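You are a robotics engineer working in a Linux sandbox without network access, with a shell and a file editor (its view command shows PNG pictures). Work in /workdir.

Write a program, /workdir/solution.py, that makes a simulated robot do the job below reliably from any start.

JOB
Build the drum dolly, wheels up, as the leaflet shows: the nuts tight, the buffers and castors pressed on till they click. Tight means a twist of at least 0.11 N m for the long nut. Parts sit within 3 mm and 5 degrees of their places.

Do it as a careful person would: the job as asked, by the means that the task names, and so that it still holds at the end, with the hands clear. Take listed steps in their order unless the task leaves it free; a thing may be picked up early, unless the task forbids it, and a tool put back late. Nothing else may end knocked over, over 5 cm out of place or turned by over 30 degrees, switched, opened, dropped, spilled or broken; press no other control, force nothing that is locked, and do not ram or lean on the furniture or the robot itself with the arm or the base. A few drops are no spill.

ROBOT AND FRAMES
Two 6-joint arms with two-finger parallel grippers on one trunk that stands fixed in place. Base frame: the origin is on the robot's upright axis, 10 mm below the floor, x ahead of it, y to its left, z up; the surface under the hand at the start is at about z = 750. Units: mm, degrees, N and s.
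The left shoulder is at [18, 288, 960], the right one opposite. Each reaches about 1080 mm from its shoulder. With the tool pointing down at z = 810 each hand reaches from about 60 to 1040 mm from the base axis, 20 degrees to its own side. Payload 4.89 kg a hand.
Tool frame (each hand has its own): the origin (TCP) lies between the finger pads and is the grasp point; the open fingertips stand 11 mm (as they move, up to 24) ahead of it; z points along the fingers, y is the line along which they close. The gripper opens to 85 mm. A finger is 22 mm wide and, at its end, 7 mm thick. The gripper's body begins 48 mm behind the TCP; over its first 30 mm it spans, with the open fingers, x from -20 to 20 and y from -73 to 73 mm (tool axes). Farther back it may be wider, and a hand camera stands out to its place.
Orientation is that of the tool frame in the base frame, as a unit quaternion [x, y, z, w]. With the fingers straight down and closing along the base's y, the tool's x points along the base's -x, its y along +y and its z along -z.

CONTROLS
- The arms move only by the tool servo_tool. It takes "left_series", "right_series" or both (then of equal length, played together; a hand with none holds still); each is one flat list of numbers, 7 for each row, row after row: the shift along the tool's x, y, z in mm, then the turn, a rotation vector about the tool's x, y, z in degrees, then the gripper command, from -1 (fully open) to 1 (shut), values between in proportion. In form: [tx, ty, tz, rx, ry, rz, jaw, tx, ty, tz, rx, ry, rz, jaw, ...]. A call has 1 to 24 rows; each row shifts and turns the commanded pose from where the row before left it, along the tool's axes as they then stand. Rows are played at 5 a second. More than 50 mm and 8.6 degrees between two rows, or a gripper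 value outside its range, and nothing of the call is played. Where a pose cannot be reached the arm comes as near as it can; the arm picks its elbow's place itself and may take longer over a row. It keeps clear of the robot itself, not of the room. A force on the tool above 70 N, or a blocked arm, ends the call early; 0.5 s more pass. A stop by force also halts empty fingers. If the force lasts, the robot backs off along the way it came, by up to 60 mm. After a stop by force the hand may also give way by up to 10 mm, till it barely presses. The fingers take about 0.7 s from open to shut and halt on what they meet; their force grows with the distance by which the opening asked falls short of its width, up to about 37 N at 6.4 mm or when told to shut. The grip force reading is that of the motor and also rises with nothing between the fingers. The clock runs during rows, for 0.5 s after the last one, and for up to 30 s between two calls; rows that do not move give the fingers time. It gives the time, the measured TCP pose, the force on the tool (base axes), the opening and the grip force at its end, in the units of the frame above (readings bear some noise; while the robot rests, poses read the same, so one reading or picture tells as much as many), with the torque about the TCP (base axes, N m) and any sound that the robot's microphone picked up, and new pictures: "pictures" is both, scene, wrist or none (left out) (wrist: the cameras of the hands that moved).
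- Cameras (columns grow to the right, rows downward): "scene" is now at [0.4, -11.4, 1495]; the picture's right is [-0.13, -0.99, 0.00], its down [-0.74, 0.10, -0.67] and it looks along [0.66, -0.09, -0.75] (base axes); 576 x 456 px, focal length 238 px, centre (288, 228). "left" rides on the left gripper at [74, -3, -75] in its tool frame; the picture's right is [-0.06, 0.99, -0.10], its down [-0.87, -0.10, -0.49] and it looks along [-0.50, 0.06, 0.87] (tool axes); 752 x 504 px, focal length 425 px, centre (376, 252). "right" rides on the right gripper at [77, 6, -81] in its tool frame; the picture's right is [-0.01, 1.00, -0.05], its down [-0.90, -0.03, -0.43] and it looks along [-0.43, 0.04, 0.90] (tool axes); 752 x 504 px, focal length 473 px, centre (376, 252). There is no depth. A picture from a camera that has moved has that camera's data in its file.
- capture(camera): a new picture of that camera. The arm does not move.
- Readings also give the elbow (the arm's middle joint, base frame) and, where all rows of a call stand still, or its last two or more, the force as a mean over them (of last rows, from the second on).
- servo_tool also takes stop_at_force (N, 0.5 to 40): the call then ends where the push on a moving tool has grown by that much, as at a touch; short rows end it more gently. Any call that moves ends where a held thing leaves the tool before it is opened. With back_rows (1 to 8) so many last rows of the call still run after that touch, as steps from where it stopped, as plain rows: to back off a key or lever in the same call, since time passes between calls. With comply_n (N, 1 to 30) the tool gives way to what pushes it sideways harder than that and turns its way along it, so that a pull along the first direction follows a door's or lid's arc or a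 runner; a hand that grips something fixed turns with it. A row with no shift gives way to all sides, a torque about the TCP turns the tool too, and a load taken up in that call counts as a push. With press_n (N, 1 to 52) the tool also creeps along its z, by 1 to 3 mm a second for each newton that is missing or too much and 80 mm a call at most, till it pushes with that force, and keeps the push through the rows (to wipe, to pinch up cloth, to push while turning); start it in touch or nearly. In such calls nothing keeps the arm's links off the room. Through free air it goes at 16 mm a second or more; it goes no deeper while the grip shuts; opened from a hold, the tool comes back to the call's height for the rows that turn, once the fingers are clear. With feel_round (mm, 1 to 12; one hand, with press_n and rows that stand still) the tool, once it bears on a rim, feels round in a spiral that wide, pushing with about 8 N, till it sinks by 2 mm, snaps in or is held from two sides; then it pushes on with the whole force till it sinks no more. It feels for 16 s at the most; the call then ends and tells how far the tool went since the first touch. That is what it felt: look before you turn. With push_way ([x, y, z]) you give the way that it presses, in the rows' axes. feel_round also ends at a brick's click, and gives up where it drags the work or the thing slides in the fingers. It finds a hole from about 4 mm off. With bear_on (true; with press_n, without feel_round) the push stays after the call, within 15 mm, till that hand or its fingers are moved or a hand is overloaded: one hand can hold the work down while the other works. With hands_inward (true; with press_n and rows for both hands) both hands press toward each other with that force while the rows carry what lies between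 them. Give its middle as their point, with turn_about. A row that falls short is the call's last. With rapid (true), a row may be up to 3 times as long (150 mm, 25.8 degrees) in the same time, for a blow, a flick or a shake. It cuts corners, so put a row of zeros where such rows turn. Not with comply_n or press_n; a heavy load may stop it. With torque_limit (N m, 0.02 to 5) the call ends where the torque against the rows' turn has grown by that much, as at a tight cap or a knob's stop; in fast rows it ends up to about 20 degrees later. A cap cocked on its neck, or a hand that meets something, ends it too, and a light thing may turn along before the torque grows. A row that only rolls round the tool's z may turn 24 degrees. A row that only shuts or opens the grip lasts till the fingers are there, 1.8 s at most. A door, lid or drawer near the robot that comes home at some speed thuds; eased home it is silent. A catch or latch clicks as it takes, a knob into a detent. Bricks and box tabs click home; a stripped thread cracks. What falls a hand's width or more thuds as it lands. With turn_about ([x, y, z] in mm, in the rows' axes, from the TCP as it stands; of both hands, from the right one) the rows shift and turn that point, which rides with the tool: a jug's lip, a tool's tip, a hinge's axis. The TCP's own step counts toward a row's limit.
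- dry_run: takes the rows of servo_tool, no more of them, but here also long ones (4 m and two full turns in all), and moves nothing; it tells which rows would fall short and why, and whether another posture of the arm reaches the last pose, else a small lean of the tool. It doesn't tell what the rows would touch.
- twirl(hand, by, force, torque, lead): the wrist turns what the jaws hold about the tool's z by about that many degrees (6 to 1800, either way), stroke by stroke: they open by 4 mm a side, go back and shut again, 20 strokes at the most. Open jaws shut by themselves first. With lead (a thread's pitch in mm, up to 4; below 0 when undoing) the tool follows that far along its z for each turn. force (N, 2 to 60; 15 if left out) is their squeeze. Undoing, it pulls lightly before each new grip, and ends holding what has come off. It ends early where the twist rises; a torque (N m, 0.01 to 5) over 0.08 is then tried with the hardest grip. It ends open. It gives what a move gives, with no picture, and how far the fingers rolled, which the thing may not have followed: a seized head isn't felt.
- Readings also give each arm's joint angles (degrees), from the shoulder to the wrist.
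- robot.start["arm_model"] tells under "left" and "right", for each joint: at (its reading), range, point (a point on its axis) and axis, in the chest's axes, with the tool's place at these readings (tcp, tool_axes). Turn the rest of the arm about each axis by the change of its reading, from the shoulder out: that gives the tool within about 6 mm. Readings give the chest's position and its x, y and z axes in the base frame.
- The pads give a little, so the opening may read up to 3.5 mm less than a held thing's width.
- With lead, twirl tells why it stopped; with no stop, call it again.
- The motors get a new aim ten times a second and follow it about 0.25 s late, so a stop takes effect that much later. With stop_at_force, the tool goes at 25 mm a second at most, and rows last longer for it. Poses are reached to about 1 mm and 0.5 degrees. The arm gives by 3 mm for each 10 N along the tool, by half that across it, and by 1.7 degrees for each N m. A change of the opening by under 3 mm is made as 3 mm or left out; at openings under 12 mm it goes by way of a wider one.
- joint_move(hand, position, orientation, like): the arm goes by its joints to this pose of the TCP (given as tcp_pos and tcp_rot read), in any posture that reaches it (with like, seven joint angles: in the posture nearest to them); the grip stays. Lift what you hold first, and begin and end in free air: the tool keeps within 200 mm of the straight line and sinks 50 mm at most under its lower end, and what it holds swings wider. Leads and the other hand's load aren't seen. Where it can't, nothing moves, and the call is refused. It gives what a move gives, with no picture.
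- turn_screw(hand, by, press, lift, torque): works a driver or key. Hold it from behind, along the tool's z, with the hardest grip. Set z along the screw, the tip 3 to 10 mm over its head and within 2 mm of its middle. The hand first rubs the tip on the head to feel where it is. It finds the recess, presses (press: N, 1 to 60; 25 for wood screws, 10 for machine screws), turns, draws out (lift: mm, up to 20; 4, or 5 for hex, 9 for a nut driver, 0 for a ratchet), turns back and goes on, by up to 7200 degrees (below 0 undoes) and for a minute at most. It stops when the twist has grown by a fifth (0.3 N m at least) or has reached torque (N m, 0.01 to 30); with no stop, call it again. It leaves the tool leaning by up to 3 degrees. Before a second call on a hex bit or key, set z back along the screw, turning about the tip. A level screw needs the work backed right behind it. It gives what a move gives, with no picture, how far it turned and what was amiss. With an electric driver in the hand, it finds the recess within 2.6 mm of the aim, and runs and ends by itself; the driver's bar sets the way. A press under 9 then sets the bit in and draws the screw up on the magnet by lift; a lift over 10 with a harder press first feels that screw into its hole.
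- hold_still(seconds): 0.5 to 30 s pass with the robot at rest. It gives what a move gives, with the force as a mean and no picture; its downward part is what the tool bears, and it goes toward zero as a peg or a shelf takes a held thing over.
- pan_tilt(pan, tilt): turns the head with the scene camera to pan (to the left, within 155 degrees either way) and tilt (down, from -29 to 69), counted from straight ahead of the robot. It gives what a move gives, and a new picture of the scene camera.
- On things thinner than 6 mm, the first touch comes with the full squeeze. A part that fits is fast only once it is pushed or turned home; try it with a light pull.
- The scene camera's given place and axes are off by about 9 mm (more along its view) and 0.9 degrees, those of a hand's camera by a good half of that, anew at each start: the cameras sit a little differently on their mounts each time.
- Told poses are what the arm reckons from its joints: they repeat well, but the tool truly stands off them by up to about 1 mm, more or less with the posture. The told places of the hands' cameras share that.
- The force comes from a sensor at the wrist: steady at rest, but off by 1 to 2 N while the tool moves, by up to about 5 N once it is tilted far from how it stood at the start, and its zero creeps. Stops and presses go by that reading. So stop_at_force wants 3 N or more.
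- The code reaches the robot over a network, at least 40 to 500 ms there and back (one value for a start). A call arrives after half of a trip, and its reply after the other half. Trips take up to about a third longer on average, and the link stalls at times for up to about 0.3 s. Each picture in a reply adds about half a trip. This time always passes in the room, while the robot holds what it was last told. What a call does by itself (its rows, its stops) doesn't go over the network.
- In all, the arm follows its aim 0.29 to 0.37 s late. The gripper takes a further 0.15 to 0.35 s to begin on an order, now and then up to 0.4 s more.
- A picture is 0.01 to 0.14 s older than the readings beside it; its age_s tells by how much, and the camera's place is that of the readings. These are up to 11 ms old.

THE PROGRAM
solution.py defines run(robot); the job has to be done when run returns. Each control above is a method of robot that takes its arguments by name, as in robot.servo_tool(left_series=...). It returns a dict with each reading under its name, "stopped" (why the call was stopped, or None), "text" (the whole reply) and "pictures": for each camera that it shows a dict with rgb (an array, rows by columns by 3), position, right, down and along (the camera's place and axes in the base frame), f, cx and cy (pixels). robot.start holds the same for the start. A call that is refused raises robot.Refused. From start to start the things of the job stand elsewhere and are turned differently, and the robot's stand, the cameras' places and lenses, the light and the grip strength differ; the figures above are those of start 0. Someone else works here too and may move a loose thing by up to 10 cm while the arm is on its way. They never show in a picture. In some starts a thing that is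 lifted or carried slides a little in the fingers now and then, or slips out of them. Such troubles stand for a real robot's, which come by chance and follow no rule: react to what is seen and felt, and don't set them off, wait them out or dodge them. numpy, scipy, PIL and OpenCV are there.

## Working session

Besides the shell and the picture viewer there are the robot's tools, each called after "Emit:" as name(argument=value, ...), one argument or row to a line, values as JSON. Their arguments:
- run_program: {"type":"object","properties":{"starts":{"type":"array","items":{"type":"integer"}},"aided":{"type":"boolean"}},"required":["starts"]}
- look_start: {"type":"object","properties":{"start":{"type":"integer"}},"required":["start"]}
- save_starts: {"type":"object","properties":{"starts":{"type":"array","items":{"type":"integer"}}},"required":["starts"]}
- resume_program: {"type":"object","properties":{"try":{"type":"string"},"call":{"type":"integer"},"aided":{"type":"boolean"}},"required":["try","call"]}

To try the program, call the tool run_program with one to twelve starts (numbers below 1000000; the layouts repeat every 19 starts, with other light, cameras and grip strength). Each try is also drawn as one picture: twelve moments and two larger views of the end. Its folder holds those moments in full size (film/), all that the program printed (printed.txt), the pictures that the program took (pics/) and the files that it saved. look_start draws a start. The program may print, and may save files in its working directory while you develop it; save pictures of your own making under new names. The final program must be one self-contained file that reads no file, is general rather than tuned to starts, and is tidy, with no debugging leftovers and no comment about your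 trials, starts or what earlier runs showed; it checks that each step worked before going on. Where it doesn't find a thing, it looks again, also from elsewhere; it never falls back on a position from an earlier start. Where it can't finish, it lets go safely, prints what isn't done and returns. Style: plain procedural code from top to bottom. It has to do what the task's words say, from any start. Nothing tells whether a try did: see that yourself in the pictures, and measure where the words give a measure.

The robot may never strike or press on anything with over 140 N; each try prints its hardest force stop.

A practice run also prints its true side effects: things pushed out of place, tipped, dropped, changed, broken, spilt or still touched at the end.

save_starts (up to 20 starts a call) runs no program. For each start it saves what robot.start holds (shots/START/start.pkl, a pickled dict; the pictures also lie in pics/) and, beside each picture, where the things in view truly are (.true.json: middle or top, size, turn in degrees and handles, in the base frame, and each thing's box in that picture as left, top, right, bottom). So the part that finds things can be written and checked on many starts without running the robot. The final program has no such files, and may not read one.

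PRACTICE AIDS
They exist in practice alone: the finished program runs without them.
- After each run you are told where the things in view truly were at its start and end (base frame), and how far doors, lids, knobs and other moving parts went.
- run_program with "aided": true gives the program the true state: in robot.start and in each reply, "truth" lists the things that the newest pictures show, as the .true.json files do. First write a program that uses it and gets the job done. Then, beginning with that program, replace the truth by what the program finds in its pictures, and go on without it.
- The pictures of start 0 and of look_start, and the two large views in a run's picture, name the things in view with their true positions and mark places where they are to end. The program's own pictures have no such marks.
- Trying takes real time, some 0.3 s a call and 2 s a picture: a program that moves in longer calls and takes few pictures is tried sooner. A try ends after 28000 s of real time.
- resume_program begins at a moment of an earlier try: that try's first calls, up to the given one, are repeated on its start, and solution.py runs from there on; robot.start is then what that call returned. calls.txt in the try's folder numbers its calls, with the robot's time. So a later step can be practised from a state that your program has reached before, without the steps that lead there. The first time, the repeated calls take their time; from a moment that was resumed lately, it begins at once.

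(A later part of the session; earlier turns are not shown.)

```bash
cd /workdir && cat src/k_grasp.py
```

```text
# ---------------------------------------------------------------- choosing a grasp

def spokes(step, half_turn=180):
    return [turn(Z, degrees) @ X for degrees in range(0, half_turn, step)]


# Where the jaws can pinch each kind: (point, direction of closing, width, best depth from the fingertips, cost).
PINCHES = {
    "leg": [([x, 0, 9], Y, 26, 6, abs(x - 11) / 8) for x in (11, -4, 26, -20, 42, -34, 54)]
           + [([x, 0, 8], Z, 16, 7, 5 + abs(x - 11) / 8) for x in (11, -10)],
    "washer": [([0, 0, 1.5], way, 26, 4.5, 0) for way in spokes(15)],
    "nut": [([0, 0, 2], way, 17 if k % 2 else 19.5, 8, 0 if k % 2 else 1) for k, way in enumerate(spokes(30))]
           + [([0, 0, 0], Z, 28, 6, 4)],
    "buffer": [([0, 0, 13], way, 43.2, 8, 0) for way in spokes(15)],
    "castor": [(WHEEL, turn(Y, degrees) @ X, 40, 10, abs(degrees) / 8) for degrees in range(-45, 76, 15)]
              + [(WHEEL, Y, 23.1, 10, 0), ([6, 0, 21], Y, 23.1, 8, 2), ([2, 0, 14], Y, 25, 8, 4)]
              + [([0, 0, 4.5], way, 28, 8, 8) for way in spokes(30)]
              + [([5.3, 0, 25.5], turn(Y, 36.7) @ Z, 61, 10, 9), ([16, 0, 27], Z, 54, 10, 9),
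                 ([7.9, 0, 17], turn(Y, 12) @ Z, 75, 10, 11)]
              + [([0, 0, -13], way, 10, 6, 16) for way in spokes(30)],
}

# The farthest that the fingers may lean from straight down.
MAX_LEAN = 62


def clear_of(pose, by):
    """The pose drawn back, as nearly upward as the jaws allow."""
    return shifted(pose, by * unit(Z - pose[2, 1] * pose[:3, 1]))


def finger_room(pose, width, part, things):
    """(cost of the closeness to other things, opening) for the best opening round the part; None if none is clear."""
    height = hand_height(pose, width)
    if height < 0:
        return None
    options, way_in = [], [clear_of(pose, by) for by in (10, 25)]
    for margin, cost in ((7, 0), (4.5, 1), (2.5, 5)):
        wide = width + 2 * margin
        gap = hand_gap(pose, wide, things) if wide < 85.5 and hand_height(pose, wide) > 0 else 0
        if gap > 0.2 and all(hand_gap(p, wide, [part]) > max(1.8, margin - 2.4) for p in [pose, *way_in]):
            gap = min(gap, hand_gap(pose, width, things), *(hand_gap(p, wide, things) for p in way_in))
            if gap > 0.2:
                options.append((cost + 0.4 * max(0, 6 - gap) ** 2 + 3 * max(0, 1.5 - height), wide))
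            if gap > 5:
                break
    return min(options, default=None)


def grasp_ideas(part, upward, skews):
    """Ways to hold the part so that one of its directions `upward` can then be turned up, the handiest first.

    A skewed grasp closes not quite square on the part, which will do for laying it down elsewhere.
    """
    ideas, downs = [], -upward @ part.pose[:3, :3].T
    for point, way, width, depth, cost in PINCHES[part.kind]:
        closing = part.pose[:3, :3] @ way
        if abs(closing[2]) > 0.9:
            continue
        down = unit(closing[2] * closing - Z)
        for lean, skew in product((0, 15, -15, 23, -23, 30, -30, 38, -38, 45, -45, 52, -52, 60, -60), skews):
            axes = np.c_[np.cross(closing, down), closing, down] @ turn(Y, lean) @ turn(X, skew)
            leans = np.array([angle(axes[:, 2], -Z), angle(axes[:, 2], downs[np.argmax(downs @ axes[:, 2])])])
            if leans.max() < MAX_LEAN:
                ideas += [Record(point=np.array(point), axes=axes * [flip, flip, 1], width=width * part.scale, depth=depth,
                                 cost=cost + np.sum((leans / 22) ** 2) + abs(skew) / 2) for flip in (1, -1)]
    return sorted(ideas, key=lambda idea: idea.cost)


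def work_out(idea, part):
    """(cost, tool pose, opening) with the pads as well placed on the part as there is room for; None if no room."""
    best, things = None, obstacles(part)
    pads = sorted((abs(depth - idea.depth) * 0.6 + aside ** 2 / 20, depth, aside)
                  for depth in {idea.depth, 7, 5.5, 4, 2.8, 1.5} for aside in (0, 4, -4, 8, -8)
                  if 0.3 * idea.depth < depth <= idea.depth)
    for cost, depth, aside in pads:
        if best and best[0] <= cost:
            break
        pose = frame(from_shape(part, idea.point) + idea.axes @ [aside, 0, depth - fingertip(idea.width)], idea.axes)
        room = finger_room(pose, idea.width, part, things)
        if room and (not best or cost + room[0] < best[0]):
            best = (cost + room[0], pose, room[1])
    return best


def wrist_cost(hand, axes):
    """Grows as the camera's side of the hand is turned away from the front."""
    return (heading(np.cross(axes[:3, 1], Z)) / 90) ** 2


def plan_transfer(part, goals, skews=(0,)):
    """The best hand and grasp to take the part to one of the goals (pose, cost, rise); None if there is none."""
    best, things = Record(cost=np.inf), obstacles(part)
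    hands = by_nearness(middle(part))
    for idea in grasp_ideas(part, np.unique([goal.pose[2, :3].round(3) for goal in goals], axis=0), skews):
        if idea.cost > best.cost - 1:
            break
        nominal = frame(from_shape(part, idea.point) - 16 * idea.axes[:, 2], idea.axes)
        able = [hand for hand in hands if reaches(hand, nominal)]
        grasp = able and work_out(idea, part)
        for hand in able if grasp else ():
            cost, pose, wide = grasp
            cost += idea.cost + wrist_cost(hand, pose) + 4 * hands.index(hand) + 3 * part.failures * world.dice.random()
            if cost >= best.cost or not (reaches(hand, pose) and reaches(hand, clear_of(pose, 45))):
                continue
            ends = [(goal.pose @ inverse(part.pose) @ pose, goal) for goal in goals]
            ends = sorted(((cost + goal.cost[hand] + wrist_cost(hand, end), end, goal) for end, goal in ends
                           if angle(end[:3, 2], -Z) < MAX_LEAN), key=lambda option: option[0])
            for total, end, goal in ends:
                if total >= best.cost - 0.5:
                    break
                room = reaches(hand, end) and finger_room(end, idea.width, new_part(part.kind, goal.pose), things)
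                if room and total + room[0] / 4 < best.cost and reaches(hand, shifted(end, goal.rise * Z)):
                    best = Record(cost=total + room[0] / 4, hand=hand, grip=inverse(pose) @ part.pose, goal=goal,
                                  point=idea.point, width=idea.width, openings=(wide, room[1]))
    return best if best.cost < np.inf else None


# How far above home a part stands before it is fastened, and how far above that it first meets its stud, pin or socket.
PROUD = {"leg": 0, "washer": 0, "nut": 7.3, "buffer": 1.2, "castor": 1.3}
ENTRY = {"leg": STUD_TOP - PAN_TOP, "washer": STUD_TOP - PAN_TOP - LEG_TOP, "nut": 5.5,
         "buffer": RIM_PIN_TOP - PAN_TOP - 1.2, "castor": STEM - 1.3}


def seat_goals(part):
    """The free seats, with each way that the part may be turned there; those far from a hand are served first."""
    kind, goals = part.kind, []
    for seat, yaw in product(set(range(4)) - set(seated(kind)), [0] if kind == "leg" else range(-180, 180, 30)):
        pose = seat_pose(kind, seat) @ frame((PROUD[kind] + 8 * (kind == "washer")) * Z, turn(Z, yaw))
        swivel = 4 + abs(yaw) / 30 if kind == "castor" and yaw else 0
        goals.append(Record(pose=pose, seat=seat, yaw=yaw, rise=ENTRY[kind] * world.scale + 22,
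                            cost={hand: swivel + max(0, 950 - length(pose[:3, 3] - world.arms[hand].points[0])) / 200
                                  for hand in HANDS}))
    return goals


def free_spots(part, hands):
    """Clear spots on the bench, the best first, that these hands reach easily."""
    taken = np.uint8(inside_bench(MAP) < 15)
    for thing in obstacles(part):
        corners = (from_shape(thing, thing.shape.corners)[:, :2] - MAP[0, 0])[:, ::-1] / 2
        cv2.fillConvexPoly(taken, cv2.convexHull(corners.astype(np.int32)), 1)
        if thing.kind in ("leaflet", "wall"):
            cv2.polylines(taken, [cv2.convexHull(corners.astype(np.int32))], True, 1, 60)
    room = 2 * cv2.distanceTransform(1 - taken, cv2.DIST_L2, 5) - part.shape.radius * part.scale
    stretch = np.max([np.linalg.norm(MAP - world.arms[hand].points[0, :2], axis=2) for hand in hands], 0)
    chart = np.minimum(room, 35) - 0.25 * np.maximum(stretch - 770, 0) - 0.02 * np.linalg.norm(MAP - middle(part)[:2], axis=2)
    chart[room < 4], spots = -np.inf, []
    while len(spots) < 3 and chart.max() > -np.inf:
        spots.append(np.r_[peak(chart), world.table])
        chart[np.linalg.norm(MAP - spots[-1][:2], axis=2) < 70] = -np.inf
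    return spots


def bench_goals(part, hands):
    """Places on the bench from which the part will be easier to mount: upright, else with its top toward the robot.

    Where the fingers stand out below it, it is let go just above the bench.
    """
    goals = []
    for (order, spot), (rank, (roll, pitch, _)) in product(enumerate(free_spots(part, hands)), enumerate(RESTING[part.kind])):
        spins = range(0, 360 if roll == 90 else 1, {"nut": 30, "buffer": 30}.get(part.kind, 360))
        for yaw, spin, lift in product(range(0, 360, 30), spins, (1, 6)):
            axes = turn(Z, yaw) @ turn(Y, pitch) @ turn(X, roll)
            cost = 2 * order + 10 * rank + lift - 1 + 4 * (1 + axes[0, 2]) + 2 * (part.kind == "leg") * abs(axes[1, 0])
            goals.append(Record(pose=resting(part.kind, axes @ turn(Z, spin), spot + lift * Z).pose, seat=None, rise=35,
                                cost=dict.fromkeys(HANDS, cost)))
    return goals


def plan_move(part):
    """A plan that takes the part to a seat or, where none does, lays it down handier; None if there is neither."""
    seats = seat_goals(part)
    nearest = min((goal.pose[:3, 3] for goal in seats), key=lambda seat: length(seat - middle(part)))
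    hands = [min(HANDS, key=lambda hand: length(spot - world.arms[hand].points[0])) for spot in (middle(part), nearest)]
    plan = plan_transfer(part, seats)
    if not plan or plan.cost > 24 + 10 * part.moves:
        detour = plan_transfer(part, bench_goals(part, hands), (0, 7, -7, 14, -14))
        if not plan or detour and detour.cost + 14 < plan.cost:
            plan, part.moves = detour, part.moves + 1
    return plan if part.moves <= 5 else None


def plan_nudge(part):
    """(hand, tool pose, shift) with which the shut fingers push the part toward open bench; None if they cannot."""
    points, things = from_shape(part, part.shape.edges[:, :3]), obstacles(part)
    fixed = [thing for thing in things if thing.kind not in ORDER or thing.seat is not None]
    centre, options = np.r_[middle(part)[:2], points[:, 2].min() + np.ptp(points[:, 2]) / 3], []
    for way in spokes(15, 360):
        gaps = [gap_to(points + by * way + 2 * Z, fixed) for by in (0, 10, 20, 30)]
        edges = [inside_bench((centre + by * way)[:2]) for by in (0, 30)]
        if min(gaps) > min(gaps[0], 0) - 1 and edges[1] > min(60, edges[0]):
            across = np.cross(Z, way)
            breadth = np.ptp(points @ across)
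            options += [(8 * world.dice.random() - min(gaps[-1], 25) + abs(yaw) / 45 + abs(pitch) / 10 + 25 * abs(aside),
                         centre + aside * breadth * across, way, pointing(yaw, pitch)) for aside, yaw, pitch in
                        product((0, 0.2, -0.2, 0.45, -0.45), wrap(heading(way) + np.arange(0, 360, 90)), (0, 25, -25))]
    for _, tip, way, axes in sorted(options, key=lambda option: option[0]):
        pose = frame(tip - fingertip(0) * axes[:, 2] + 11 * abs(axes[2, 0]) * Z - (part.shape.radius + 25) * way, axes)
        for _ in range(12):
            gap = min(hand_gap(shifted(pose, by * Z), 0, [part]) for by in (0, 15))
            pose = shifted(pose, (gap - 3) * way)
        poses = [shifted(pose, by) for by in (40 * Z, 15 * Z, 0, 16 * way, 32 * way)]
        if gap < 3.5 and all(hand_gap(p, 0, things) > 1.5 for p in poses):
            for hand in by_nearness(tip):
                if all(reaches(hand, p) for p in poses):
                    return hand, pose, 32 * way
    return None
```

```bash
cd /workdir && cat src/l_handle.py src/m_run.py
```

```text
# ---------------------------------------------------------------- handling

def settle(hand, pose):
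    """Moves to the pose, and corrects what the arm is left off sideways."""
    move(hand, pose, step=15)
    for _ in range(2):
        if length(tool(hand)[:2, 3] - pose[:2, 3]) > 0.5:
            move(hand, pose)


def feel_to(hand, pose, force=7):
    """Moves slowly toward the pose till something is touched; returns how far from it the tool ends."""
    follow_path(hand, [pose], step=5, rest=1, stop_at_force=force)
    return length(tool(hand)[:3, 3] - pose[:3, 3])


def push_down(hand, force, seconds, **options):
    here = tool(hand)
    return play({hand: [here] * round(5 * seconds)}, press_n=force, push_way=(-here[2, :3]).tolist(), **options)


def grip(hand, pose, width):
    """Feels its way in to the pose and shuts the jaws on something of that width."""
    if feel_to(hand, pose) > 3:
        raise Trouble("the fingers met something on the way in")
    set_jaws(hand, 0)
    if abs(opening(hand) - width) > 4:
        raise Trouble(f"the jaws shut to {opening(hand):.0f} mm instead of {width:.0f} mm")


def let_go(hand, width):
    set_jaws(hand, width)
    world.loads[hand] = None
    move(hand, clear_of(tool(hand), 12), clear_of(tool(hand), 42), step=15, rest=0)


def held_pose(hand):
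    return tool(hand) @ world.loads[hand].grip


def aim_again(hand, part, pose):
    """The tool pose, corrected by where this hand's own camera sees the part."""
    before = part.pose
    seen = refit(part, [snap(hand)])
    change = part.pose @ inverse(before)
    if not seen or length(apply(change, middle(part)) - middle(part)) > 4:
        raise Trouble(f"a {part.kind} is no longer where it was")
    return change @ pose


def pick(part, plan):
    hand, pose = plan.hand, part.pose @ inverse(plan.grip)
    world.jaws[hand] = plan.openings[0]
    travel(hand, clear_of(pose, 40))
    pose = aim_again(hand, part, pose)
    move(hand, clear_of(pose, 28), step=15, rest=0)
    grip(hand, pose, plan.width)
    held = inverse(tool(hand)) @ part.pose
    world.loads[hand] = Record(part=part, grip=shifted(held, -apply(held, plan.point * part.scale)[1] * Y),
                               width=opening(hand), origin=part.pose)
    if feel_to(hand, shifted(tool(hand), 15 * Z), force=9) > 3:
        world.loads[hand] = None
        raise Trouble(f"a {part.kind} did not come up with the jaws")


def nudge(part):
    """Pushes a part that cannot be grasped where it lies a little way along."""
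    plan = plan_nudge(part)
    if plan:
        hand, pose, shift = plan
        world.jaws[hand] = 0
        travel(hand, shifted(pose, 40 * Z))
        if feel_to(hand, pose, force=5) < 3:
            feel_to(hand, shifted(pose, shift), force=5)
        move(hand, shifted(tool(hand), -shift / 8), shifted(tool(hand), 45 * Z - shift / 8), step=15)


def slid_guess(part, view, jaws, way):
    """The held part as it best fits the view if it slid along `way` between the pads, and swung about them."""
    way, pivot = unit(way - (way @ jaws[:3, 1]) * jaws[:3, 1]), apply(jaws, 16 * Z)
    guesses = [new_part(part.kind, frame(pivot + by * way, turn(jaws[:3, 1], swing)) @ frame(-pivot) @ part.pose)
               for by, swing in product((1, 5, 9), (-12, 0, 12))]
    return best_fit(guesses, [view], (0.2, 0.2, 3), (0.3, 2, 0.3), start=3,
                    axes=np.c_[np.cross(jaws[:3, 1], way), jaws[:3, 1], way])


def measure_load(hand, view):
    """Finds how the part now lies in the jaws; it counts as slid only where the picture plainly shows it elsewhere."""
    load = world.loads[hand]
    part = load.part
    if opening(hand) < load.width / 2:
        raise Trouble(f"a {part.kind} slipped out of the jaws")
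    part.pose = held_pose(hand)
    lain = part.pose[:3, :3] @ load.origin[:3, :3].T
    seen = best_fit([new_part(part.kind, part.pose)], [view], (0.2, 0.2, 0), (0, 0, 0.5), start=1.2, axes=lain)
    if seen.score < FOUND[part.kind] + 0.06:
        sight = middle(part) - view.pose[:3, 3]
        slid = [slid_guess(seen, view, tool(hand), down) for down in (-lain[:, 2], -Z) if angle(down, sight) > 22]
        seen = max([seen] + [guess for guess in slid if guess.score > seen.score + 0.15], key=lambda guess: guess.score)
    if seen.score < 0.7 * FOUND[part.kind]:
        raise Trouble(f"a {part.kind} cannot be made out in the jaws")
    part.pose, load.grip = seen.pose, inverse(tool(hand)) @ seen.pose


def set_down(hand, place, width):
    """Puts the held part on the bench at this place."""
    part = world.loads[hand].part
    travel(hand, shifted(place, 35 * Z) @ inverse(world.loads[hand].grip))
    feel_to(hand, shifted(tool(hand), -40 * Z), force=4)
    part.pose, part.flat = held_pose(hand), False
    let_go(hand, width)


def let_down(hand, place):
    """Lowers the held part with a light push, feeling round where it catches; True if it then bears at the place."""
    kind = world.loads[hand].part.kind
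    left, catches, options = held_pose(hand)[2, 3] - place[2, 3], 0, {}
    while left > -3 and catches < 3:
        push_down(hand, 5 if kind == "washer" else 7, np.clip(1 + left / 8, 1.2, 4.8), **options)
        before, left, options = left, held_pose(hand)[2, 3] - place[2, 3], {}
        if kind == "washer" and left < 8:
            return True
        if before - left < 0.8:
            if abs(left) < 2.3:
                return True
            catches, options = catches + 1, {"feel_round": 3}
    return False


def thread_on(part, plan):
    """Takes the held part to its seat, and lets it down over the stud or pin, or into the socket."""
    hand, goal, kind = plan.hand, plan.goal, part.kind
    load, entry = world.loads[hand], ENTRY[kind] * world.scale
    travel(hand, shifted(goal.pose, goal.rise * Z) @ inverse(load.grip))
    for _ in range(2):
        view = snap(hand)
        measure_load(hand, view)
        refit_seat(kind, goal.seat, [view])
        place = seat_pose(kind, goal.seat) @ frame(PROUD[kind] * Z, turn(Z, goal.yaw))
        if kind not in ("leg", "castor"):
            place[:3, :3] = aligning(part.pose[:3, 2], Z) @ part.pose[:3, :3]
        above = shifted(place, (entry + 2.5) * Z) @ inverse(load.grip)
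        if hand_gap(above, load.width, obstacles(part)) < 2 or not reaches(hand, above):
            raise Trouble(f"a {kind} has turned too far in the jaws")
        settle(hand, above)
        if let_down(hand, place):
            part.pose, part.seat, part.flat = place, goal.seat, True
            let_go(hand, plan.openings[1])
            return
        move(hand, above, shifted(above, 20 * Z), step=8)
    raise Trouble(f"a {kind} does not go on")


def check_seat(part, proud):
    """Looks whether the part stands on its seat, `proud` above home at the most, and updates its pose."""
    spot = (2 * middle(part) + middle(world.pan)) / 3
    views = [look(spot, 210)]
    views.append(look(spot, 210, unlike=views))
    refit_seat(part.kind, part.seat, views)
    home = seat_pose(part.kind, part.seat)
    turns = range(0, 60, 15) if part.kind == "nut" else [0]
    seen = best_fit([new_part(part.kind, frame(home[:3, 3] + height * Z, part.pose[:3, :3] @ turn(Z, yaw)))
                     for yaw in turns for height in np.arange(proud, -0.5, -3.6)],
                    views, 3, (1, 1, 10), others=obstacles(part))
    off = seen.pose[:3, 3] - home[:3, 3]
    if seen.score < 0.75 * FOUND[part.kind] or length(off[:2]) > 2.8 or not -2.5 < off[2] < proud + 2.5:
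        raise Trouble(f"a {part.kind} does not sit where it should")
    part.pose = frame(home[:3, 3] + [*off[:2], np.clip(off[2], 0, proud)], turn(Z, heading(seen.pose[:, 0])))


def from_the_top(part, point, yaws, width, swing=0):
    """A hand and its pose, fingers down, their tips at the point; it must be able to swing round the part's axis."""
    centre = part.pose[:3, 3]
    for hand, yaw in product(by_nearness(point), sorted(map(wrap, yaws), key=lambda yaw: abs(yaw + swing / 2))):
        pose = frame(point + fingertip(0) * Z, pointing(yaw))
        poses = [frame(centre, turn(Z, by)) @ frame(-centre) @ pose for by in np.linspace(0, swing, 2 + int(abs(swing) / 10))]
        if all(hand_gap(p, width, obstacles(part)) > 1 and reaches(hand, p) for p in poses + [shifted(pose, 45 * Z)]):
            world.jaws[hand] = width
            travel(hand, shifted(pose, 40 * Z))
            return hand, pose
    raise Trouble(f"no hand can get at a {part.kind} from above")


def tighten(nut):
    hand, pose = from_the_top(nut, middle(nut) - 7 * Z, heading(nut.pose[:, 0]) + np.arange(0, 360, 60), 32)
    grip(hand, aim_again(hand, nut, pose), 18 * nut.scale)
    for _ in range(5):
        reply = call("twirl", hand=hand, by=1800, lead=1.25 * nut.scale, torque=0.2)
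        if reply["stopped"]:
            break
    let_go(hand, 32)
    if "twist" not in str(reply["stopped"]):
        raise Trouble(f"a nut did not come tight: {reply['stopped']}")


def swivel(castor):
    """Turns a castor in its socket till the wheel trails outward, as the leaflet shows."""
    for _ in range(4):
        swing = wrap(heading(seat_pose("castor", castor.seat)[:, 0]) - heading(castor.pose[:, 0]))
        if abs(swing) < 2.2:
            return
        swing, centre = np.clip(swing, -120, 120), castor.pose[:3, 3]
        hand, pose = from_the_top(castor, from_shape(castor, WHEEL) - 8 * Z,
                                  heading(castor.pose[:, 0]) + np.array([0, 180]), 38, swing)
        grip(hand, aim_again(hand, castor, pose), 23.1 * castor.scale)
        swings = [frame(centre, turn(Z, by)) @ frame(-centre) for by in np.linspace(0, swing, 2 + int(abs(swing) / 6))]
        move(hand, *[by @ tool(hand) for by in swings[1:]])
        castor.pose = swings[-1] @ castor.pose
        let_go(hand, 38)
        check_seat(castor, PROUD["castor"])
    raise Trouble("a castor does not turn in its socket")


def press_home(part):
    """Presses on the part's top with the shut fingers, harder and harder, till it clicks."""
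    top = from_shape(part, WHEEL + 20 * Z if part.kind == "castor" else BUFFER_TOP * Z)
    hand, pose = from_the_top(part, top, heading(part.pose[:, 0]) + np.arange(0, 360, 90), 0)
    move(hand, shifted(aim_again(hand, part, pose), 6 * Z), step=15, rest=0)
    heard = world.clicks
    for force in (12, 24, 36, 46, 52, 52):
        if world.clicks == heard:
            push_down(hand, force, 1)
    move(hand, shifted(tool(hand), 40 * Z), step=15, rest=0)
    if not world.clicks:
        raise Trouble(f"a {part.kind} did not click")


def fasten(part):
    check_seat(part, PROUD[part.kind])
    if part.kind == "nut":
        tighten(part)
    if part.kind == "castor":
        swivel(part)
    if part.kind in ("buffer", "castor"):
        press_home(part)
    if PROUD[part.kind]:
        check_seat(part, 0)
    part.done, world.clicks = True, 0


# ---------------------------------------------------------------- the job

# After so many setbacks in a row, with no part mounted between them, the program gives up.
PATIENCE = 10


def undone(kind):
    return 4 - sum(part.kind == kind and part.done for part in world.parts)


def next_part(kind):
    """One that waits on its seat, else the one that gave least trouble, lies on top and is nearest."""
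    parts = [part for part in world.parts if part.kind == kind and not part.done]
    if not parts:
        raise Trouble(f"a {kind} is nowhere to be seen")
    return min(parts, key=lambda part: (part.seat is None, part.failures, length(middle(part)[:2]) - 30 * middle(part)[2]))


def advance(part):
    """Takes a part to its seat and fastens it or, where that cannot be done in one go, brings it a step nearer."""
    if part.seat is None:
        inspect(part)
        if part.failures % 3 == 2:
            nudge(part)
            raise Trouble(f"a {part.kind} could not be taken from where it lay")
        plan = plan_move(part)
        if not plan:
            part.failures += 1
            return
        pick(part, plan)
        if plan.goal.seat is None:
            set_down(plan.hand, plan.goal.pose, plan.openings[1])
            return
        thread_on(part, plan)
    fasten(part)


def put_back(hand):
    """Lays what the hand holds where it came from or, failing that, right under the hand."""
    load = world.loads[hand]
    try:
        set_down(hand, load.origin, opening(hand) + 10)
    except Trouble:
        if world.loads[hand]:
            feel_to(hand, shifted(tool(hand), -hand_height(tool(hand), opening(hand)) * Z), force=4)
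            let_go(hand, opening(hand) + 10)


def clear_hands():
    """Lays down whatever a hand still holds, and takes both hands away, the one that is out first."""
    for hand in sorted(HANDS, key=lambda hand: -length(tool(hand)[:3, 3] - rest_pose(hand)[:3, 3])):
        set_jaws(hand, world.jaws[hand])
        if world.loads[hand] and opening(hand) > 3:
            put_back(hand)
        elif hand_height(tool(hand), 85) < 120:
            let_go(hand, max(world.jaws[hand], opening(hand) + 8))
        world.loads[hand] = None
        try:
            park(hand)
        except Trouble:
            inward = unit((world.arms[hand].points[0] - tool(hand)[:3, 3]) * [1, 1, 0])
            move(hand, shifted(tool(hand), 50 * Z), shifted(tool(hand), 180 * Z + 120 * inward), step=20)
            call("joint_move", hand=hand, position=rest_pose(hand)[:3, 3].tolist(), orientation=[0, 1, 0, 0],
                 like=joints_for(hand, rest_pose(hand)).tolist())
        set_jaws(hand, 85)


def look_round(kind, setbacks):
    """Finds everything anew: after a setback from other spots, after several with less strict eyes."""
    if world.bench:
        clear_hands()
    views = survey_views(afresh=setbacks > 0)
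    if not any(part.done for part in world.parts):
        learn_bench(views)
    take_stock(views, kind, leniency=max(0.8, 1 - 0.05 * max(0, setbacks - 1)))


def mount_one(kind):
    """Works till one more part of the kind is fast on the pan; False if that does not succeed."""
    left, setbacks = undone(kind), 0
    while undone(kind) == left and setbacks < PATIENCE:
        part = None
        try:
            if world.unsure:
                look_round(kind, setbacks)
                world.unsure = False
            part = next_part(kind)
            advance(part)
        except (Trouble, ValueError, IndexError) as trouble:  # the latter two: pictures that show nothing to fit
            print(f"Setback: {trouble}")
            world.unsure, setbacks = True, setbacks + 1
            if part:
                part.failures += 1
    return undone(kind) < left


def run(robot):
    world.robot, world.reading, world.clicks, world.dice = robot, robot.start, 0, np.random.default_rng(0)
    world.arms = {hand: read_arm(robot.start, hand) for hand in HANDS}
    world.jaws, world.loads = dict.fromkeys(HANDS, 85), dict.fromkeys(HANDS)
    world.mounts, world.parts, world.woodwork = dict.fromkeys(HANDS, np.eye(4)), [], []
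    world.bench, world.unsure = None, True
    for kind in ORDER:
        while undone(kind) and mount_one(kind):
            print(f"A {kind} is on.")
        if undone(kind):
            break
    try:
        if world.bench:
            clear_hands()
    except Trouble as trouble:
        print(f"The hands could not be taken away: {trouble}")
    left = [f"{undone(kind)} of the {kind}s" for kind in ORDER if undone(kind)]
    print(f"Not done: {', '.join(left)}." if left else "The dolly is built.")
```

```bash
cd /workdir && cat mk.sh dev/trace.py dev/ed.py dev/st.py dev/gp.py dev/det.py; ls dev; ls runs | tail -30
```

```text
#!/bin/bash
# mk.sh [max troubles] [extra file]  -> solution.py with trace
cd /workdir; (cat src/*.py dev/trace.py; echo "MAXT=${1:-0}"; [ -n "$2" ] && cat $2) > solution.py; python -m pyflakes solution.py 2>/dev/null | head; python -c "import solution"


# ======== TRACE (development only)
import pickle, time, functools, traceback
np.set_printoptions(precision=1, suppress=True, linewidth=200)
class Spy:
    def __init__(s,robot): s.r=robot; s.start=robot.start; s.Refused=robot.Refused; s.n=0; s.truth=robot.start.get('truth',[]); s.t=0
    def __getattr__(s,name):
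        def f(**k):
            s.n+=1; r=getattr(s.r,name)(**k); s.t=r.get('t',s.t)
            if r.get('truth'): s.truth=r['truth']
            extra={a:b for a,b in r.items() if not a.startswith(('left_','right_','chest','head','left joints','right joints')) and a not in('text','pictures','truth','t','stops so far') and not a.startswith('stopped in') and b}
            if 'stopped' in extra: extra['stopped']=extra['stopped'][:110]
            if extra: print('      [%d %s t=%s]'%(s.n,name,r.get('t')),str(extra)[:300])
            return r
        return f
def P(*a): print('#%d t%.0f'%(world.robot.n,world.robot.t),*a)
def tru(part,at=None):
    at=middle(part) if at is None else at
    T=[t for t in world.robot.truth if part.kind in t['name']]
    if not T: return ''
    t=min(T,key=lambda t:length(np.array(t['centre'])-at))
    c=from_shape(part,part.shape.corners); z=np.array([c[:,2].min(),c[:,2].max()])
    return 'TRUE d=%s dz=%s yaw %s tilt %s'%(at-t['centre'],z-t['foot_top_z'],t['yaw'],t['tilt']) if length(at-t['centre'])<25 else 'TRUE ?'
def desc(p): return '%s %s yaw %.1f tilt %.1f'%(p.kind,middle(p),heading(p.pose[:,0]),angle(p.pose[:3,2],Z))
def hs(h): r=world.reading; return '%s F%s w%s'%(tool(h)[:3,3],np.array(r[h+'_force']),r[h+'_width'])
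def after(name,f):
    g=globals()[name]
    @functools.wraps(g)
    def w(*a,**k):
        r=g(*a,**k)
        try: f(r,*a,**k)
        except Exception: traceback.print_exc()
        return r
    globals()[name]=w
def before(name,f):
    g=globals()[name]
    @functools.wraps(g)
    def w(*a,**k):
        f(*a,**k); return g(*a,**k)
    globals()[name]=w
def shot(name,view,things):
    c=project(view,middle(things[0]))[0]; half=130; k=2; x0,y0=int(c[0])-half,int(c[1])-half
    im=cv2.resize(cv2.warpAffine(view.rgb[:,:,::-1].copy(),np.float32([[1,0,-x0],[0,1,-y0]]),(2*half,2*half)),None,fx=k,fy=k,interpolation=cv2.INTER_CUBIC)
    for t in things:
        for u,v in project(view,visible_edges(t,view,obstacles(t))[0])[0]: cv2.circle(im,(int((u-x0+.5)*k),int((v-y0+.5)*k)),1,(0,255,0),-1)
    cv2.imwrite('d%04d_%s.jpg'%(world.robot.n,name),im[::-1,::-1])
LAST=Record(score=0)
def _fit(r,*a,**k): LAST.score=r
after('fit',_fit)
BF=[]
after('best_fit',lambda r,*a,**k:BF.append(r) or BF.__delitem__(slice(0,-2)))
after('find_pan',lambda r,*a:P('find_pan %.2f'%r.score))
after('plan_nudge',lambda r,p:P('NUDGE',r and (r[0],r[1][:3,3],r[2])))
after('low_route',lambda r,*a:setattr(LAST,'low',r))
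after('clear_path',lambda r,h,w:w is getattr(LAST,'low',0) and not r and P('LOW ROUTE FAILED'))
def _view(r,hand): r.n=world.robot.n; LAST.view=r
after('snap',_view)
def dump(tag):
    pickle.dump({k:v for k,v in vars(world).items() if k not in('robot','reading','views')}|{'reading':{k:v for k,v in world.reading.items() if k!='pictures'}},open('w%04d_%s.pkl'%(world.robot.n,tag),'wb'))
after('learn_bench',lambda r,v:P('bench z %.1f scale %.3f pan %.2f leaflet %.2f'%(world.table,world.scale,world.pan.score,world.leaflet.score),desc(world.pan),np.ptp(world.bench.shape.corners,axis=0)))
def _stock(r,*a,**k):
    P('stock',{k:missing(k) for k in ORDER},[(w.kind,round(w.score,2)) for w in world.woodwork]); dump('stock')
    print('    ',' | '.join('%s %s %.2f%s'%(p.kind,middle(p).round(),p.score,'' if p.flat else ' ASKEW') for p in world.parts if not p.done))
after('take_stock',_stock)
after('refit',lambda r,t,v,**k:P('   refit',r,'%.2f %.2f'%(BF[0].score,BF[1].score),len(v),desc(t),tru(t)))
def _ins(r,p,*a,**k): P('inspect',desc(p),tru(p)); shot('ins_'+p.kind,LAST.view,[p]); dump('ins')
after('inspect',_ins)
after('bore_evidence',lambda r,n,e,v:P('   bore',e,'%.1f'%r))
after('plan_move',lambda r,p:P('plan',r.hand,'seat',r.goal.seat,'yaw',getattr(r.goal,'yaw',None),'cost %.1f lean %.0f width %.1f'%(r.cost,angle((p.pose@inverse(r.grip))[:3,2],-Z),r.width),np.array(r.openings),'point in tool',apply(r.grip,r.point*p.scale)))
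after('grip',lambda r,h,p,w:P('grip',hs(h),'wanted',p[:3,3],'%.1f'%w))
def _ml0(h,v):
    LAST.grip=world.loads[h].grip; world.dv=Record(**{**vars(v),'tensor':None}); world.dt=world.robot.truth; dump('load'); del world.dv,world.dt
before('measure_load',_ml0)
def _ml(r,h,v,*a):
    l=world.loads[h]; P('load w%.1f moved'%opening(h),apply(l.grip,l.part.shape.middle)-apply(LAST.grip,l.part.shape.middle),'turn',LAST.grip[:3,:3]@turn_between(LAST.grip,l.grip),'steady %.2f slid %.2f by %.1f'%(BF[0].score,BF[1].score,length(middle(BF[0])-middle(BF[1]))),desc(l.part),tru(l.part)); shot('load_'+l.part.kind,v,[l.part,world.pan])
after('measure_load',_ml)
after('settle',lambda r,h,p:P('settle',hs(h),'off',tool(h)[:3,3]-p[:3,3],turn_between(p,tool(h))))
after('push_down',lambda r,h,f,s,**k:P('push',f,'%.1fs'%s,k,hs(h)))
def _cs(r,p,*a): P('seated %.2f'%BF[-1].score,BF[-1].pose[:3,3]-seat_pose(p.kind,p.seat)[:3,3],desc(p),tru(p)); shot('seat_'+p.kind,LAST.view,[p,world.pan])
after('check_seat',_cs)
def _done(r,p): P('=== DONE',p.kind,p.seat,'real %.0f'%(time.time()-T0)); dump('done')
after('fasten',_done)
class Stop(BaseException): pass
_init=Trouble.__init__
def _tr(s,msg):
    Exception.__init__(s,msg); P('!!! TROUBLE',msg,'last fit %.2f'%LAST.score,[f.name for f in traceback.extract_stack()[-12:-1] if f.name not in('w','run','<module>','_run_code','_run_module_as_main')]); dump('trouble'); LAST.troubles=getattr(LAST,'troubles',0)+1
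    if LAST.troubles>MAXT: raise Stop
Trouble.__init__=_tr
_run=run
def run(robot):
    global T0; T0=time.time(); LAST.troubles=0
    try: _run(Spy(robot))
    except Stop: pass
    print(' '*3000)
    P('END troubles',LAST.troubles,'real %.0f'%(time.time()-T0))
import re
def sub(f,a,b):
    s=open(f).read(); assert s.count(a)==1,(f,a,s.count(a)); open(f,'w').write(s.replace(a,b))
def func(f,name,new):
    s=open(f).read()
    m=re.search(r'^def '+name+r'\(.*?\n\n\n',s,re.S|re.M); assert m,(f,name)
    open(f,'w').write(s[:m.start()]+(new.strip('\n')+'\n\n\n' if new else '')+s[m.end():])
from u import *
import sys,time
exec(src())
def state(f):
    vars(world).update(pickle.load(open(f,'rb')))
    for t in obstacles()+[world.bench]:
        if t.kind in SHAPES: t.shape=SHAPES[t.kind]
        else: t.shape.bulk=t.shape.solids
if __name__=='__main__':
  for f in sys.argv[1:]:
    state(f); r=world.reading
    print(f, r['text'][:500].replace('\n',' | ')[:330])
    for h in HANDS: print('  ',h,r[h+'_tcp_pos'],tool(h)[:3,2],r[h+'_joint angles'],r[h+'_force'],r[h+'_width'])
from u import *
import sys,time
exec(src())
for i in map(int,sys.argv[1:]):
    V,truth,st,mounts,sp=pickle.load(open(f'/workdir/data/c{i}.pkl','rb'))
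    world.arms={h:read_arm(st,h) for h in HANDS}; world.reading=st
    vars(world).update(pickle.load(open(f'../data/w{i}.pkl','rb')))
    world.dice=np.random.default_rng(0); world.jaws=dict.fromkeys(HANDS,85); world.loads=dict.fromkeys(HANDS)
    print('== layout',i)
    for kind in ORDER:
        out=[]
        for n in range(10):
            try: part=next_part(kind)
            except Trouble: break
            t0=time.time(); at=middle(part)
            seats=seat_goals(part)
            try: plan=plan_move(part)
            except Trouble: plan=None
            if not plan:
                out.append('NONE@%d,%d(%.0fs)'%(at[0],at[1],time.time()-t0)); part.seat=seats[0].seat
            else:
                out.append('%s%s %.0f L%.0f%s(%.0fs)'%(plan.hand[0],plan.goal.seat if plan.goal.seat is not None else 'BENCH@%d,%d'%(at[0],at[1]),plan.cost,angle((part.pose@inverse(plan.grip))[:3,2],-Z),' y%d'%plan.goal.yaw if kind=='castor' and plan.goal.seat is not None else '',time.time()-t0))
                part.seat=plan.goal.seat; part.pose=plan.goal.pose
            if part.seat is not None: part.pose=seat_pose(kind,part.seat); part.done=True
        print('  ',kind,' | '.join(out),flush=True)
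from u import *
import sys,time
exec(src())
DEBUG=int(os.environ.get('D',0))
ims=[]
for i in map(int,sys.argv[1:]):
    V,truth,sp=case(globals(),i); t0=time.time()
    world.parts=[]; world.woodwork=[]
    pan=[t for t in truth if t['name']=='dolly pan'][0]
    world.table=find_bench_height(sp); world.leaflet=find_leaflet(V,sp); t1=time.time()
    world.pan=find_pan(V,np.arange(.9,1.15,.015)); world.scale=world.pan.scale; t2=time.time()
    world.bench,world.wall=find_bench(V); [explain(v) for v in V]; world.woodwork=find_woodwork(V); world.parts=[]; t3=time.time()
    print(i,'dz %.1f'%(world.table-pan['foot_top_z'][0]),'leaf %.2f %.2f'%(world.leaflet.score,world.leaflet.scale),'pan %.2f'%world.pan.score,world.pan.pose[:2,3]-pan['centre'][:2],'%.1f dD %.1f'%(wrap(heading(world.pan.pose[:,0])-pan['yaw'],90),world.scale*282-pan['size'][0]),'bench',np.ptp(world.bench.shape.corners,axis=0)[:2],[(w.kind,'%.2f %.2f'%(w.score,w.scale)) for w in world.woodwork])
    find_flat_parts(V)
    for t in truth:
        for k in ORDER:
            if k in t['name'] and min(length(middle(p)-t['centre']) for p in world.parts)>6:
                c=np.array(t['centre']); S=likely_spots(k,V); print('   MISSED',k,c,'spot rank',[j for j,s in enumerate(S) if length((s-c)[:2])<25],try_spot([k],c,V,leniency=.75) or try_spot([k],c,V,True))
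    line_=''
    for k in ORDER:
        line_+=' '+k+':'
        for p in world.parts:
            if p.kind==k:
                d=min([length(middle(p)-t['centre']) for t in truth if k in t['name']]+[99]); line_+=' %.2f(%s)'%(p.score,'%.0f'%d if d<20 else '?')
    print('  ',len(world.parts),line_,'t %.0f %.0f %.0f %.0f'%(t1-t0,t2-t1,t3-t2,time.time()-t3),[(t['name'],t['centre']) for t in truth if any(k in t['name'] for k in ORDER) and min([length(middle(p)-t['centre']) for p in world.parts]+[99])>6] if world.parts else '',flush=True)
    pickle.dump({k:getattr(world,k) for k in 'table leaflet pan scale bench woodwork wall parts mounts'.split()},open(f'../data/w{i}.pkl','wb'))
    im=np.dstack([from_above(V,[np.float32(v.rgb[...,c]) for v in V],14,[world.leaflet]) for c in (2,1,0)]).clip(0,255).astype('u1')
    for t in [world.bench,world.pan,world.leaflet]+world.woodwork+world.parts:
        for b in t.shape.solids: cv2.drawContours(im,[cv2.convexHull(((from_shape(t,b.corners)[:,:2]-MAP[0,0])[:,::-1]/2).round().astype('i4'))],0,(0,255,0),1)
    im=im[::-1,::-1][30:-10,70:-50].copy(); cv2.putText(im,str(i),(5,20),0,.7,(0,255,255),2); cv2.imwrite(f'../v/det{i}.png',im)
base0.py
boot.py
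cal1.py
det.py
dims.py
ed.py
exp1.py
gp.py
gp2.py
lf.py
loads.py
m1.py
m2.py
m3.py
m4.py
ml.py
mont.py
mos.py
mos2.py
nuts.py
prep.py
st.py
t.py
top.py
trace.py
u.py
x_skip.py
x_torque.py
008_start17
008_start18
009_start1
010_start1
012_start1
013_start1
014_start1
015_start1
016_start5
017_start0
017_start5
017_start9
018_start1
018_start2
018_start3
018_start4
018_start6
018_start7
019_start0
019_start1
019_start10
019_start11
019_start12
019_start13
019_start4
019_start5
019_start6
019_start7
019_start8
019_start9
```

```bash
cd /workdir && ls runs/019_start0 | head -20; ls runs/019_start0/film; ls runs/*.png 2>/dev/null | tail; grep -h "TROUBLE\|END\|Error\|NUDGE" runs/019_*/printed.txt | cut -c1-220; cat dev/u.py dev/top.py
```

```text
calls.txt
d0058_ins_leg.jpg
d0067_load_leg.jpg
d0076_seat_leg.jpg
d0081_ins_leg.jpg
d0090_load_leg.jpg
d0101_seat_leg.jpg
d0106_ins_leg.jpg
d0115_load_leg.jpg
d0127_seat_leg.jpg
d0132_ins_leg.jpg
d0141_load_leg.jpg
d0151_seat_leg.jpg
d0155_ins_washer.jpg
d0163_load_washer.jpg
d0172_seat_washer.jpg
d0177_ins_washer.jpg
d0185_load_washer.jpg
d0193_seat_washer.jpg
d0197_ins_washer.jpg
00_0s.png
01_66s.png
02_130s.png
03_213s.png
04_337s.png
05_472s.png
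06_722s.png
07_1019s.png
08_1289s.png
09_1808s.png
10_2141s.png
11_2557s.png
#259 t537 !!! TROUBLE a nut does not go on last fit 0.81 ['mount_one', 'advance', 'thread_on']
#405 t1019 !!! TROUBLE a nut does not go on last fit 0.78 ['mount_one', 'advance', 'thread_on']
#912 t2557 END troubles 2 real 2941
#288 t735 !!! TROUBLE the jaws shut to 0 mm instead of 19 mm last fit 0.03 ['mount_one', 'advance', 'pick', 'grip']
#751 t2068 END troubles 1 real 2584
#248 t501 !!! TROUBLE a nut does not go on last fit 0.84 ['mount_one', 'advance', 'thread_on']
#333 t662 !!! TROUBLE a nut does not sit where it should last fit 0.13 ['mount_one', 'advance', 'fasten', 'check_seat']
#453 t1011 !!! TROUBLE the pan is no longer where it was last fit 0.27 ['mount_one', 'advance', 'thread_on', 'refit_seat']
#554 t1205 !!! TROUBLE a nut does not sit where it should last fit 0.13 ['mount_one', 'advance', 'fasten', 'check_seat']
#702 t1744 !!! TROUBLE the pan is no longer where it was last fit 0.35 ['mount_one', 'advance', 'thread_on', 'refit_seat']
#771 t1876 NUDGE ('right', array([ 783.3, -295.7,  774. ]), array([30.9,  8.3,  0. ]))
#776 t1892 !!! TROUBLE a nut could not be taken from where it lay last fit 0.80 ['mount_one', 'advance']
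#1055 t2518 !!! TROUBLE the pan is no longer where it was last fit 0.29 ['mount_one', 'advance', 'thread_on', 'refit_seat']
#1055 t2518 END troubles 7 real 2741
#242 t511 !!! TROUBLE a nut does not sit where it should last fit 0.17 ['mount_one', 'advance', 'fasten', 'check_seat']
#364 t779 !!! TROUBLE a nut does not sit where it should last fit 0.15 ['mount_one', 'advance', 'fasten', 'check_seat']
#567 t1476 !!! TROUBLE a nut is nowhere to be seen last fit 0.73 ['mount_one', 'next_part']
#677 t1734 !!! TROUBLE a nut does not sit where it should last fit 0.13 ['mount_one', 'advance', 'fasten', 'check_seat']
#782 t1974 !!! TROUBLE a nut does not go on last fit 0.80 ['mount_one', 'advance', 'thread_on']
#874 t2164 !!! TROUBLE a nut does not sit where it should last fit 0.11 ['mount_one', 'advance', 'fasten', 'check_seat']
#1008 t2565 !!! TROUBLE a nut does not go on last fit 0.81 ['mount_one', 'advance', 'thread_on']
#1008 t2565 END troubles 7 real 2715
#238 t491 !!! TROUBLE the pan is no longer where it was last fit 0.18 ['mount_one', 'advance', 'thread_on', 'refit_seat']
#316 t670 !!! TROUBLE the pan is no longer where it was last fit 0.15 ['mount_one', 'advance', 'thread_on', 'refit_seat']
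#391 t836 !!! TROUBLE the pan is no longer where it was last fit 0.10 ['mount_one', 'advance', 'thread_on', 'refit_seat']
#490 t1050 !!! TROUBLE a nut does not go on last fit 0.79 ['mount_one', 'advance', 'thread_on']
#618 t1436 !!! TROUBLE the pan is no longer where it was last fit 0.21 ['mount_one', 'advance', 'thread_on', 'refit_seat']
#694 t1596 !!! TROUBLE the pan is no longer where it was last fit 0.15 ['mount_one', 'advance', 'thread_on', 'refit_seat']
#783 t1786 !!! TROUBLE a nut does not sit where it should last fit 0.14 ['mount_one', 'advance', 'fasten', 'check_seat']
#783 t1786 END troubles 7 real 1634
#118 t261 !!! TROUBLE the left hand was stopped: stopped in row 5 (left hand): the held thing left the tool; the commanded pose is now the measured one last fit 0.80 ['mount_one', 'advance', 'thread_on', 'travel', 'go', 
#442 t1394 !!! TROUBLE the jaws shut to 0 mm instead of 19 mm last fit 0.09 ['mount_one', 'advance', 'pick', 'grip']
#543 t1606 !!! TROUBLE a nut does not go on last fit 0.72 ['mount_one', 'advance', 'thread_on']
#889 t2448 !!! TROUBLE the right hand was stopped: stopped in row 9 (right hand): the held thing left the tool; the commanded pose is now the measured one last fit 0.58 ['mount_one', 'advance', 'set_down', 'travel', 'go'
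AttributeError: 'NoneType' object has no attribute 'hand'
#982 t2688 !!! TROUBLE the left hand was stopped: stopped in row 3 (left hand): the force on the tool passed its limit at 89 N (the readings are from after the stop); the commanded pose is now the measured one last fit 0
#1019 t2743 !!! TROUBLE the pan was not found last fit 0.27 ['mount_one', 'look_round', 'take_stock', 'find_pan']
#1084 t2876 NUDGE ('right', array([ 573.6, -150.7,  769.4]), array([30.9,  8.3,  0. ]))
#1088 t2886 !!! TROUBLE a castor could not be taken from where it lay last fit 0.61 ['mount_one', 'advance']
#1088 t2886 END troubles 7 real 3230
#390 t1211 !!! TROUBLE a nut has turned too far in the jaws last fit 0.67 ['mount_one', 'advance', 'thread_on']
#809 t2174 END troubles 1 real 2521
#293 t863 !!! TROUBLE the pan is no longer where it was last fit 0.31 ['mount_one', 'advance', 'thread_on', 'refit_seat']
#765 t2414 END troubles 1 real 2727
#310 t796 !!! TROUBLE a nut does not sit where it should last fit 0.12 ['mount_one', 'advance', 'fasten', 'check_seat']
#391 t947 !!! TROUBLE a nut does not sit where it should last fit 0.10 ['mount_one', 'advance', 'fasten', 'check_seat']
#528 t1398 !!! TROUBLE a nut does not sit where it should last fit 0.13 ['mount_one', 'advance', 'fasten', 'check_seat']
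#666 t1680 !!! TROUBLE a nut does not sit where it should last fit 0.12 ['mount_one', 'advance', 'fasten', 'check_seat']
#797 t2098 !!! TROUBLE a nut is nowhere to be seen last fit 0.67 ['mount_one', 'next_part']
#894 t2300 !!! TROUBLE a nut does not sit where it should last fit 0.12 ['mount_one', 'advance', 'fasten', 'check_seat']
#1233 t3140 !!! TROUBLE the fingers met something on the way in last fit 0.58 ['mount_one', 'advance', 'pick', 'grip']
#1233 t3140 END troubles 7 real 3538
#274 t550 !!! TROUBLE a nut does not sit where it should last fit 0.14 ['mount_one', 'advance', 'fasten', 'check_seat']
#409 t963 !!! TROUBLE a nut does not sit where it should last fit 0.13 ['mount_one', 'advance', 'fasten', 'check_seat']
#531 t1358 !!! TROUBLE a nut does not go on last fit 0.76 ['mount_one', 'advance', 'thread_on']
#657 t1753 !!! TROUBLE the jaws shut to 0 mm instead of 20 mm last fit 0.05 ['mount_one', 'advance', 'pick', 'grip']
#737 t1902 !!! TROUBLE a nut does not go on last fit 0.74 ['mount_one', 'advance', 'thread_on']
#1140 t2822 END troubles 5 real 3080
#245 t515 !!! TROUBLE a nut does not sit where it should last fit 0.12 ['mount_one', 'advance', 'fasten', 'check_seat']
#465 t1304 !!! TROUBLE a nut does not go on last fit 0.81 ['mount_one', 'advance', 'thread_on']
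AttributeError: 'NoneType' object has no attribute 'hand'
AttributeError: 'NoneType' object has no attribute 'hand'
#649 t2014 NUDGE ('right', array([ 571.3, -251.1,  774.3]), array([ 8.3, 30.9,  0. ]))
#653 t2023 !!! TROUBLE a nut could not be taken from where it lay last fit 0.54 ['mount_one', 'advance']
#797 t2406 !!! TROUBLE a nut does not sit where it should last fit 0.17 ['mount_one', 'advance', 'fasten', 'check_seat']
#894 t2606 !!! TROUBLE a nut is nowhere to be seen last fit 0.11 ['mount_one', 'next_part']
#993 t2809 !!! TROUBLE a nut is nowhere to be seen last fit 0.14 ['mount_one', 'next_part']
#1094 t3033 !!! TROUBLE a nut is nowhere to be seen last fit 0.13 ['mount_one', 'next_part']
#1094 t3033 END troubles 7 real 3200
#724 t1948 END troubles 0 real 2318
import numpy as np, cv2, json, glob, pickle, os
from scipy.spatial.transform import Rotation as Rot
np.set_printoptions(precision=2, suppress=True, linewidth=160)
def load(f):
    f=f[:-4] if f.endswith('.png') else f
    d=json.load(open(f+'.json')); d['rgb']=cv2.imread(f+'.png')[:,:,::-1].copy(); d['name']=os.path.basename(f)
    return d
def ray(d,u,v,rot=False):
    if rot: u,v=751-u,503-v
    w=np.array(d['along'])+np.array(d['right'])*(u+.5-d['cx'])/d['f']+np.array(d['down'])*(v+.5-d['cy'])/d['f']
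    return np.array(d['position']),w/np.linalg.norm(w)
def tri(rays):
    M=sum(np.eye(3)-np.outer(w,w) for o,w in rays); b=sum((np.eye(3)-np.outer(w,w))@o for o,w in rays)
    return np.linalg.solve(M,b)
CAL1={'left':[-3.23,3.14,-0.22,0.06,0.44,0.46],'right':[3.84,3.87,1.16,0.02,0.24,0.23]}
def loadc(f,cal=CAL1):
    d=load(f); x=np.array(cal['left' if 'left' in d['name'] else 'right'])
    R=np.array([d['right'],d['down'],d['along']]).T
    d['position']=np.array(d['position'])+R@x[:3]; R=R@Rot.from_rotvec(x[3:],degrees=True).as_matrix()
    d['right'],d['down'],d['along']=R.T; return d
def plane(d,o,ex,ey,xr,yr,k=8,grid=5):
    xs=np.arange(xr[0],xr[1],1/k);ys=np.arange(yr[1],yr[0],-1/k)
    P=np.array(o)+xs[None,:,None]*np.array(ex)+ys[:,None,None]*np.array(ey)-d['position']
    z=P@d['along']; im=cv2.remap(d['rgb'][:,:,::-1].copy(),(P@d['right']/z*d['f']+d['cx']-.5).astype('f4'),(P@d['down']/z*d['f']+d['cy']-.5).astype('f4'),cv2.INTER_CUBIC)
    for x in range(-500,500,grid):
        for y in range(-500,500,grid):
            if xr[0]<=x<xr[1] and yr[0]<y<=yr[1]: cv2.circle(im,(int((x-xr[0])*k),int((yr[1]-y)*k)),1,(0,255,255) if x and y else (0,0,255),-1)
        if x%(2*grid)==0:
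            cv2.putText(im,str(x),(int((x-xr[0])*k)-8,12),0,.4,(0,255,0));cv2.putText(im,str(x),(0,int((yr[1]-x)*k)+4),0,.4,(0,255,0))
    return im
def tile(ims,cols,out):
    H=max(i.shape[0] for i in ims);W=max(i.shape[1] for i in ims)
    M=np.zeros(((len(ims)+cols-1)//cols*H,cols*W,3),np.uint8)
    for k,im in enumerate(ims): M[k//cols*H:k//cols*H+im.shape[0],k%cols*W:k%cols*W+im.shape[1]]=im
    cv2.imwrite(out,M)
def hit(d,u,v,z):
    o,w=ray(d,u,v); return o+w*(z-o[2])/w[2]
def src(*names):
    return ''.join(open(f).read() for f in sorted(glob.glob('/workdir/src/*.py')) if not names or os.path.basename(f)[0] in names)
def draw(G,view,things,others=(),half=None,k=3,at=None):
    if half is None:
        x0=y0=0; im=view.rgb[:,:,::-1]
    else:
        c=G['project'](view,G['middle'](things[0]) if at is None else np.array(at,float))[0]; x0,y0=int(c[0])-half,int(c[1])-half
        im=cv2.warpAffine(view.rgb[:,:,::-1].copy(),np.float32([[1,0,-x0],[0,1,-y0]]),(2*half,2*half))
    im=cv2.resize(im,None,fx=k,fy=k,interpolation=cv2.INTER_CUBIC)
    for t in things:
        p=G['visible_edges'](t,view,[o for o in others if o is not t])[0]
        for u,v in G['project'](view,p)[0]: cv2.circle(im,(int((u-x0+.5)*k),int((v-y0+.5)*k)),1 if k>1.5 else 0,(0,255,0),-1)
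    return im
def case(G,i):
    V,truth,st,mounts,sp=pickle.load(open(f'/workdir/data/c{i}.pkl','rb'))
    for v in V:
        v.tensor=G['edge_tensor'](v.rgb)
        for s in v.screens: s.shape=G['FINGER']
    w=G['world']; w.mounts=mounts; w.arms={h:G['read_arm'](st,h) for h in G['HANDS']}; w.reading=st
    return V,truth,sp
from st import *
def top(out,at=None,half=150,k=3):
    at=middle(world.pan) if at is None else at
    im=np.full((2*half*k,2*half*k,3),255,np.uint8)
    px=lambda p:np.c_[(at[1]-p[:,1]+half)*k,(at[0]-p[:,0]+half)*k].astype(np.int32)
    for t in [world.bench]+obstacles():
        for b in t.shape.solids:
            cv2.polylines(im,[cv2.convexHull(px(from_shape(t,b.corners)))],True,(0,0,200) if t.kind in ORDER else (0,0,0),1)
    cv2.imwrite(out,im)
if __name__=='__main__':
    state(sys.argv[1]); kind=[k for k in ORDER if k!='nut' and undone(k)][0]; p=next_part(kind); print(middle(p)); top('/tmp/top.png',middle(p))
```

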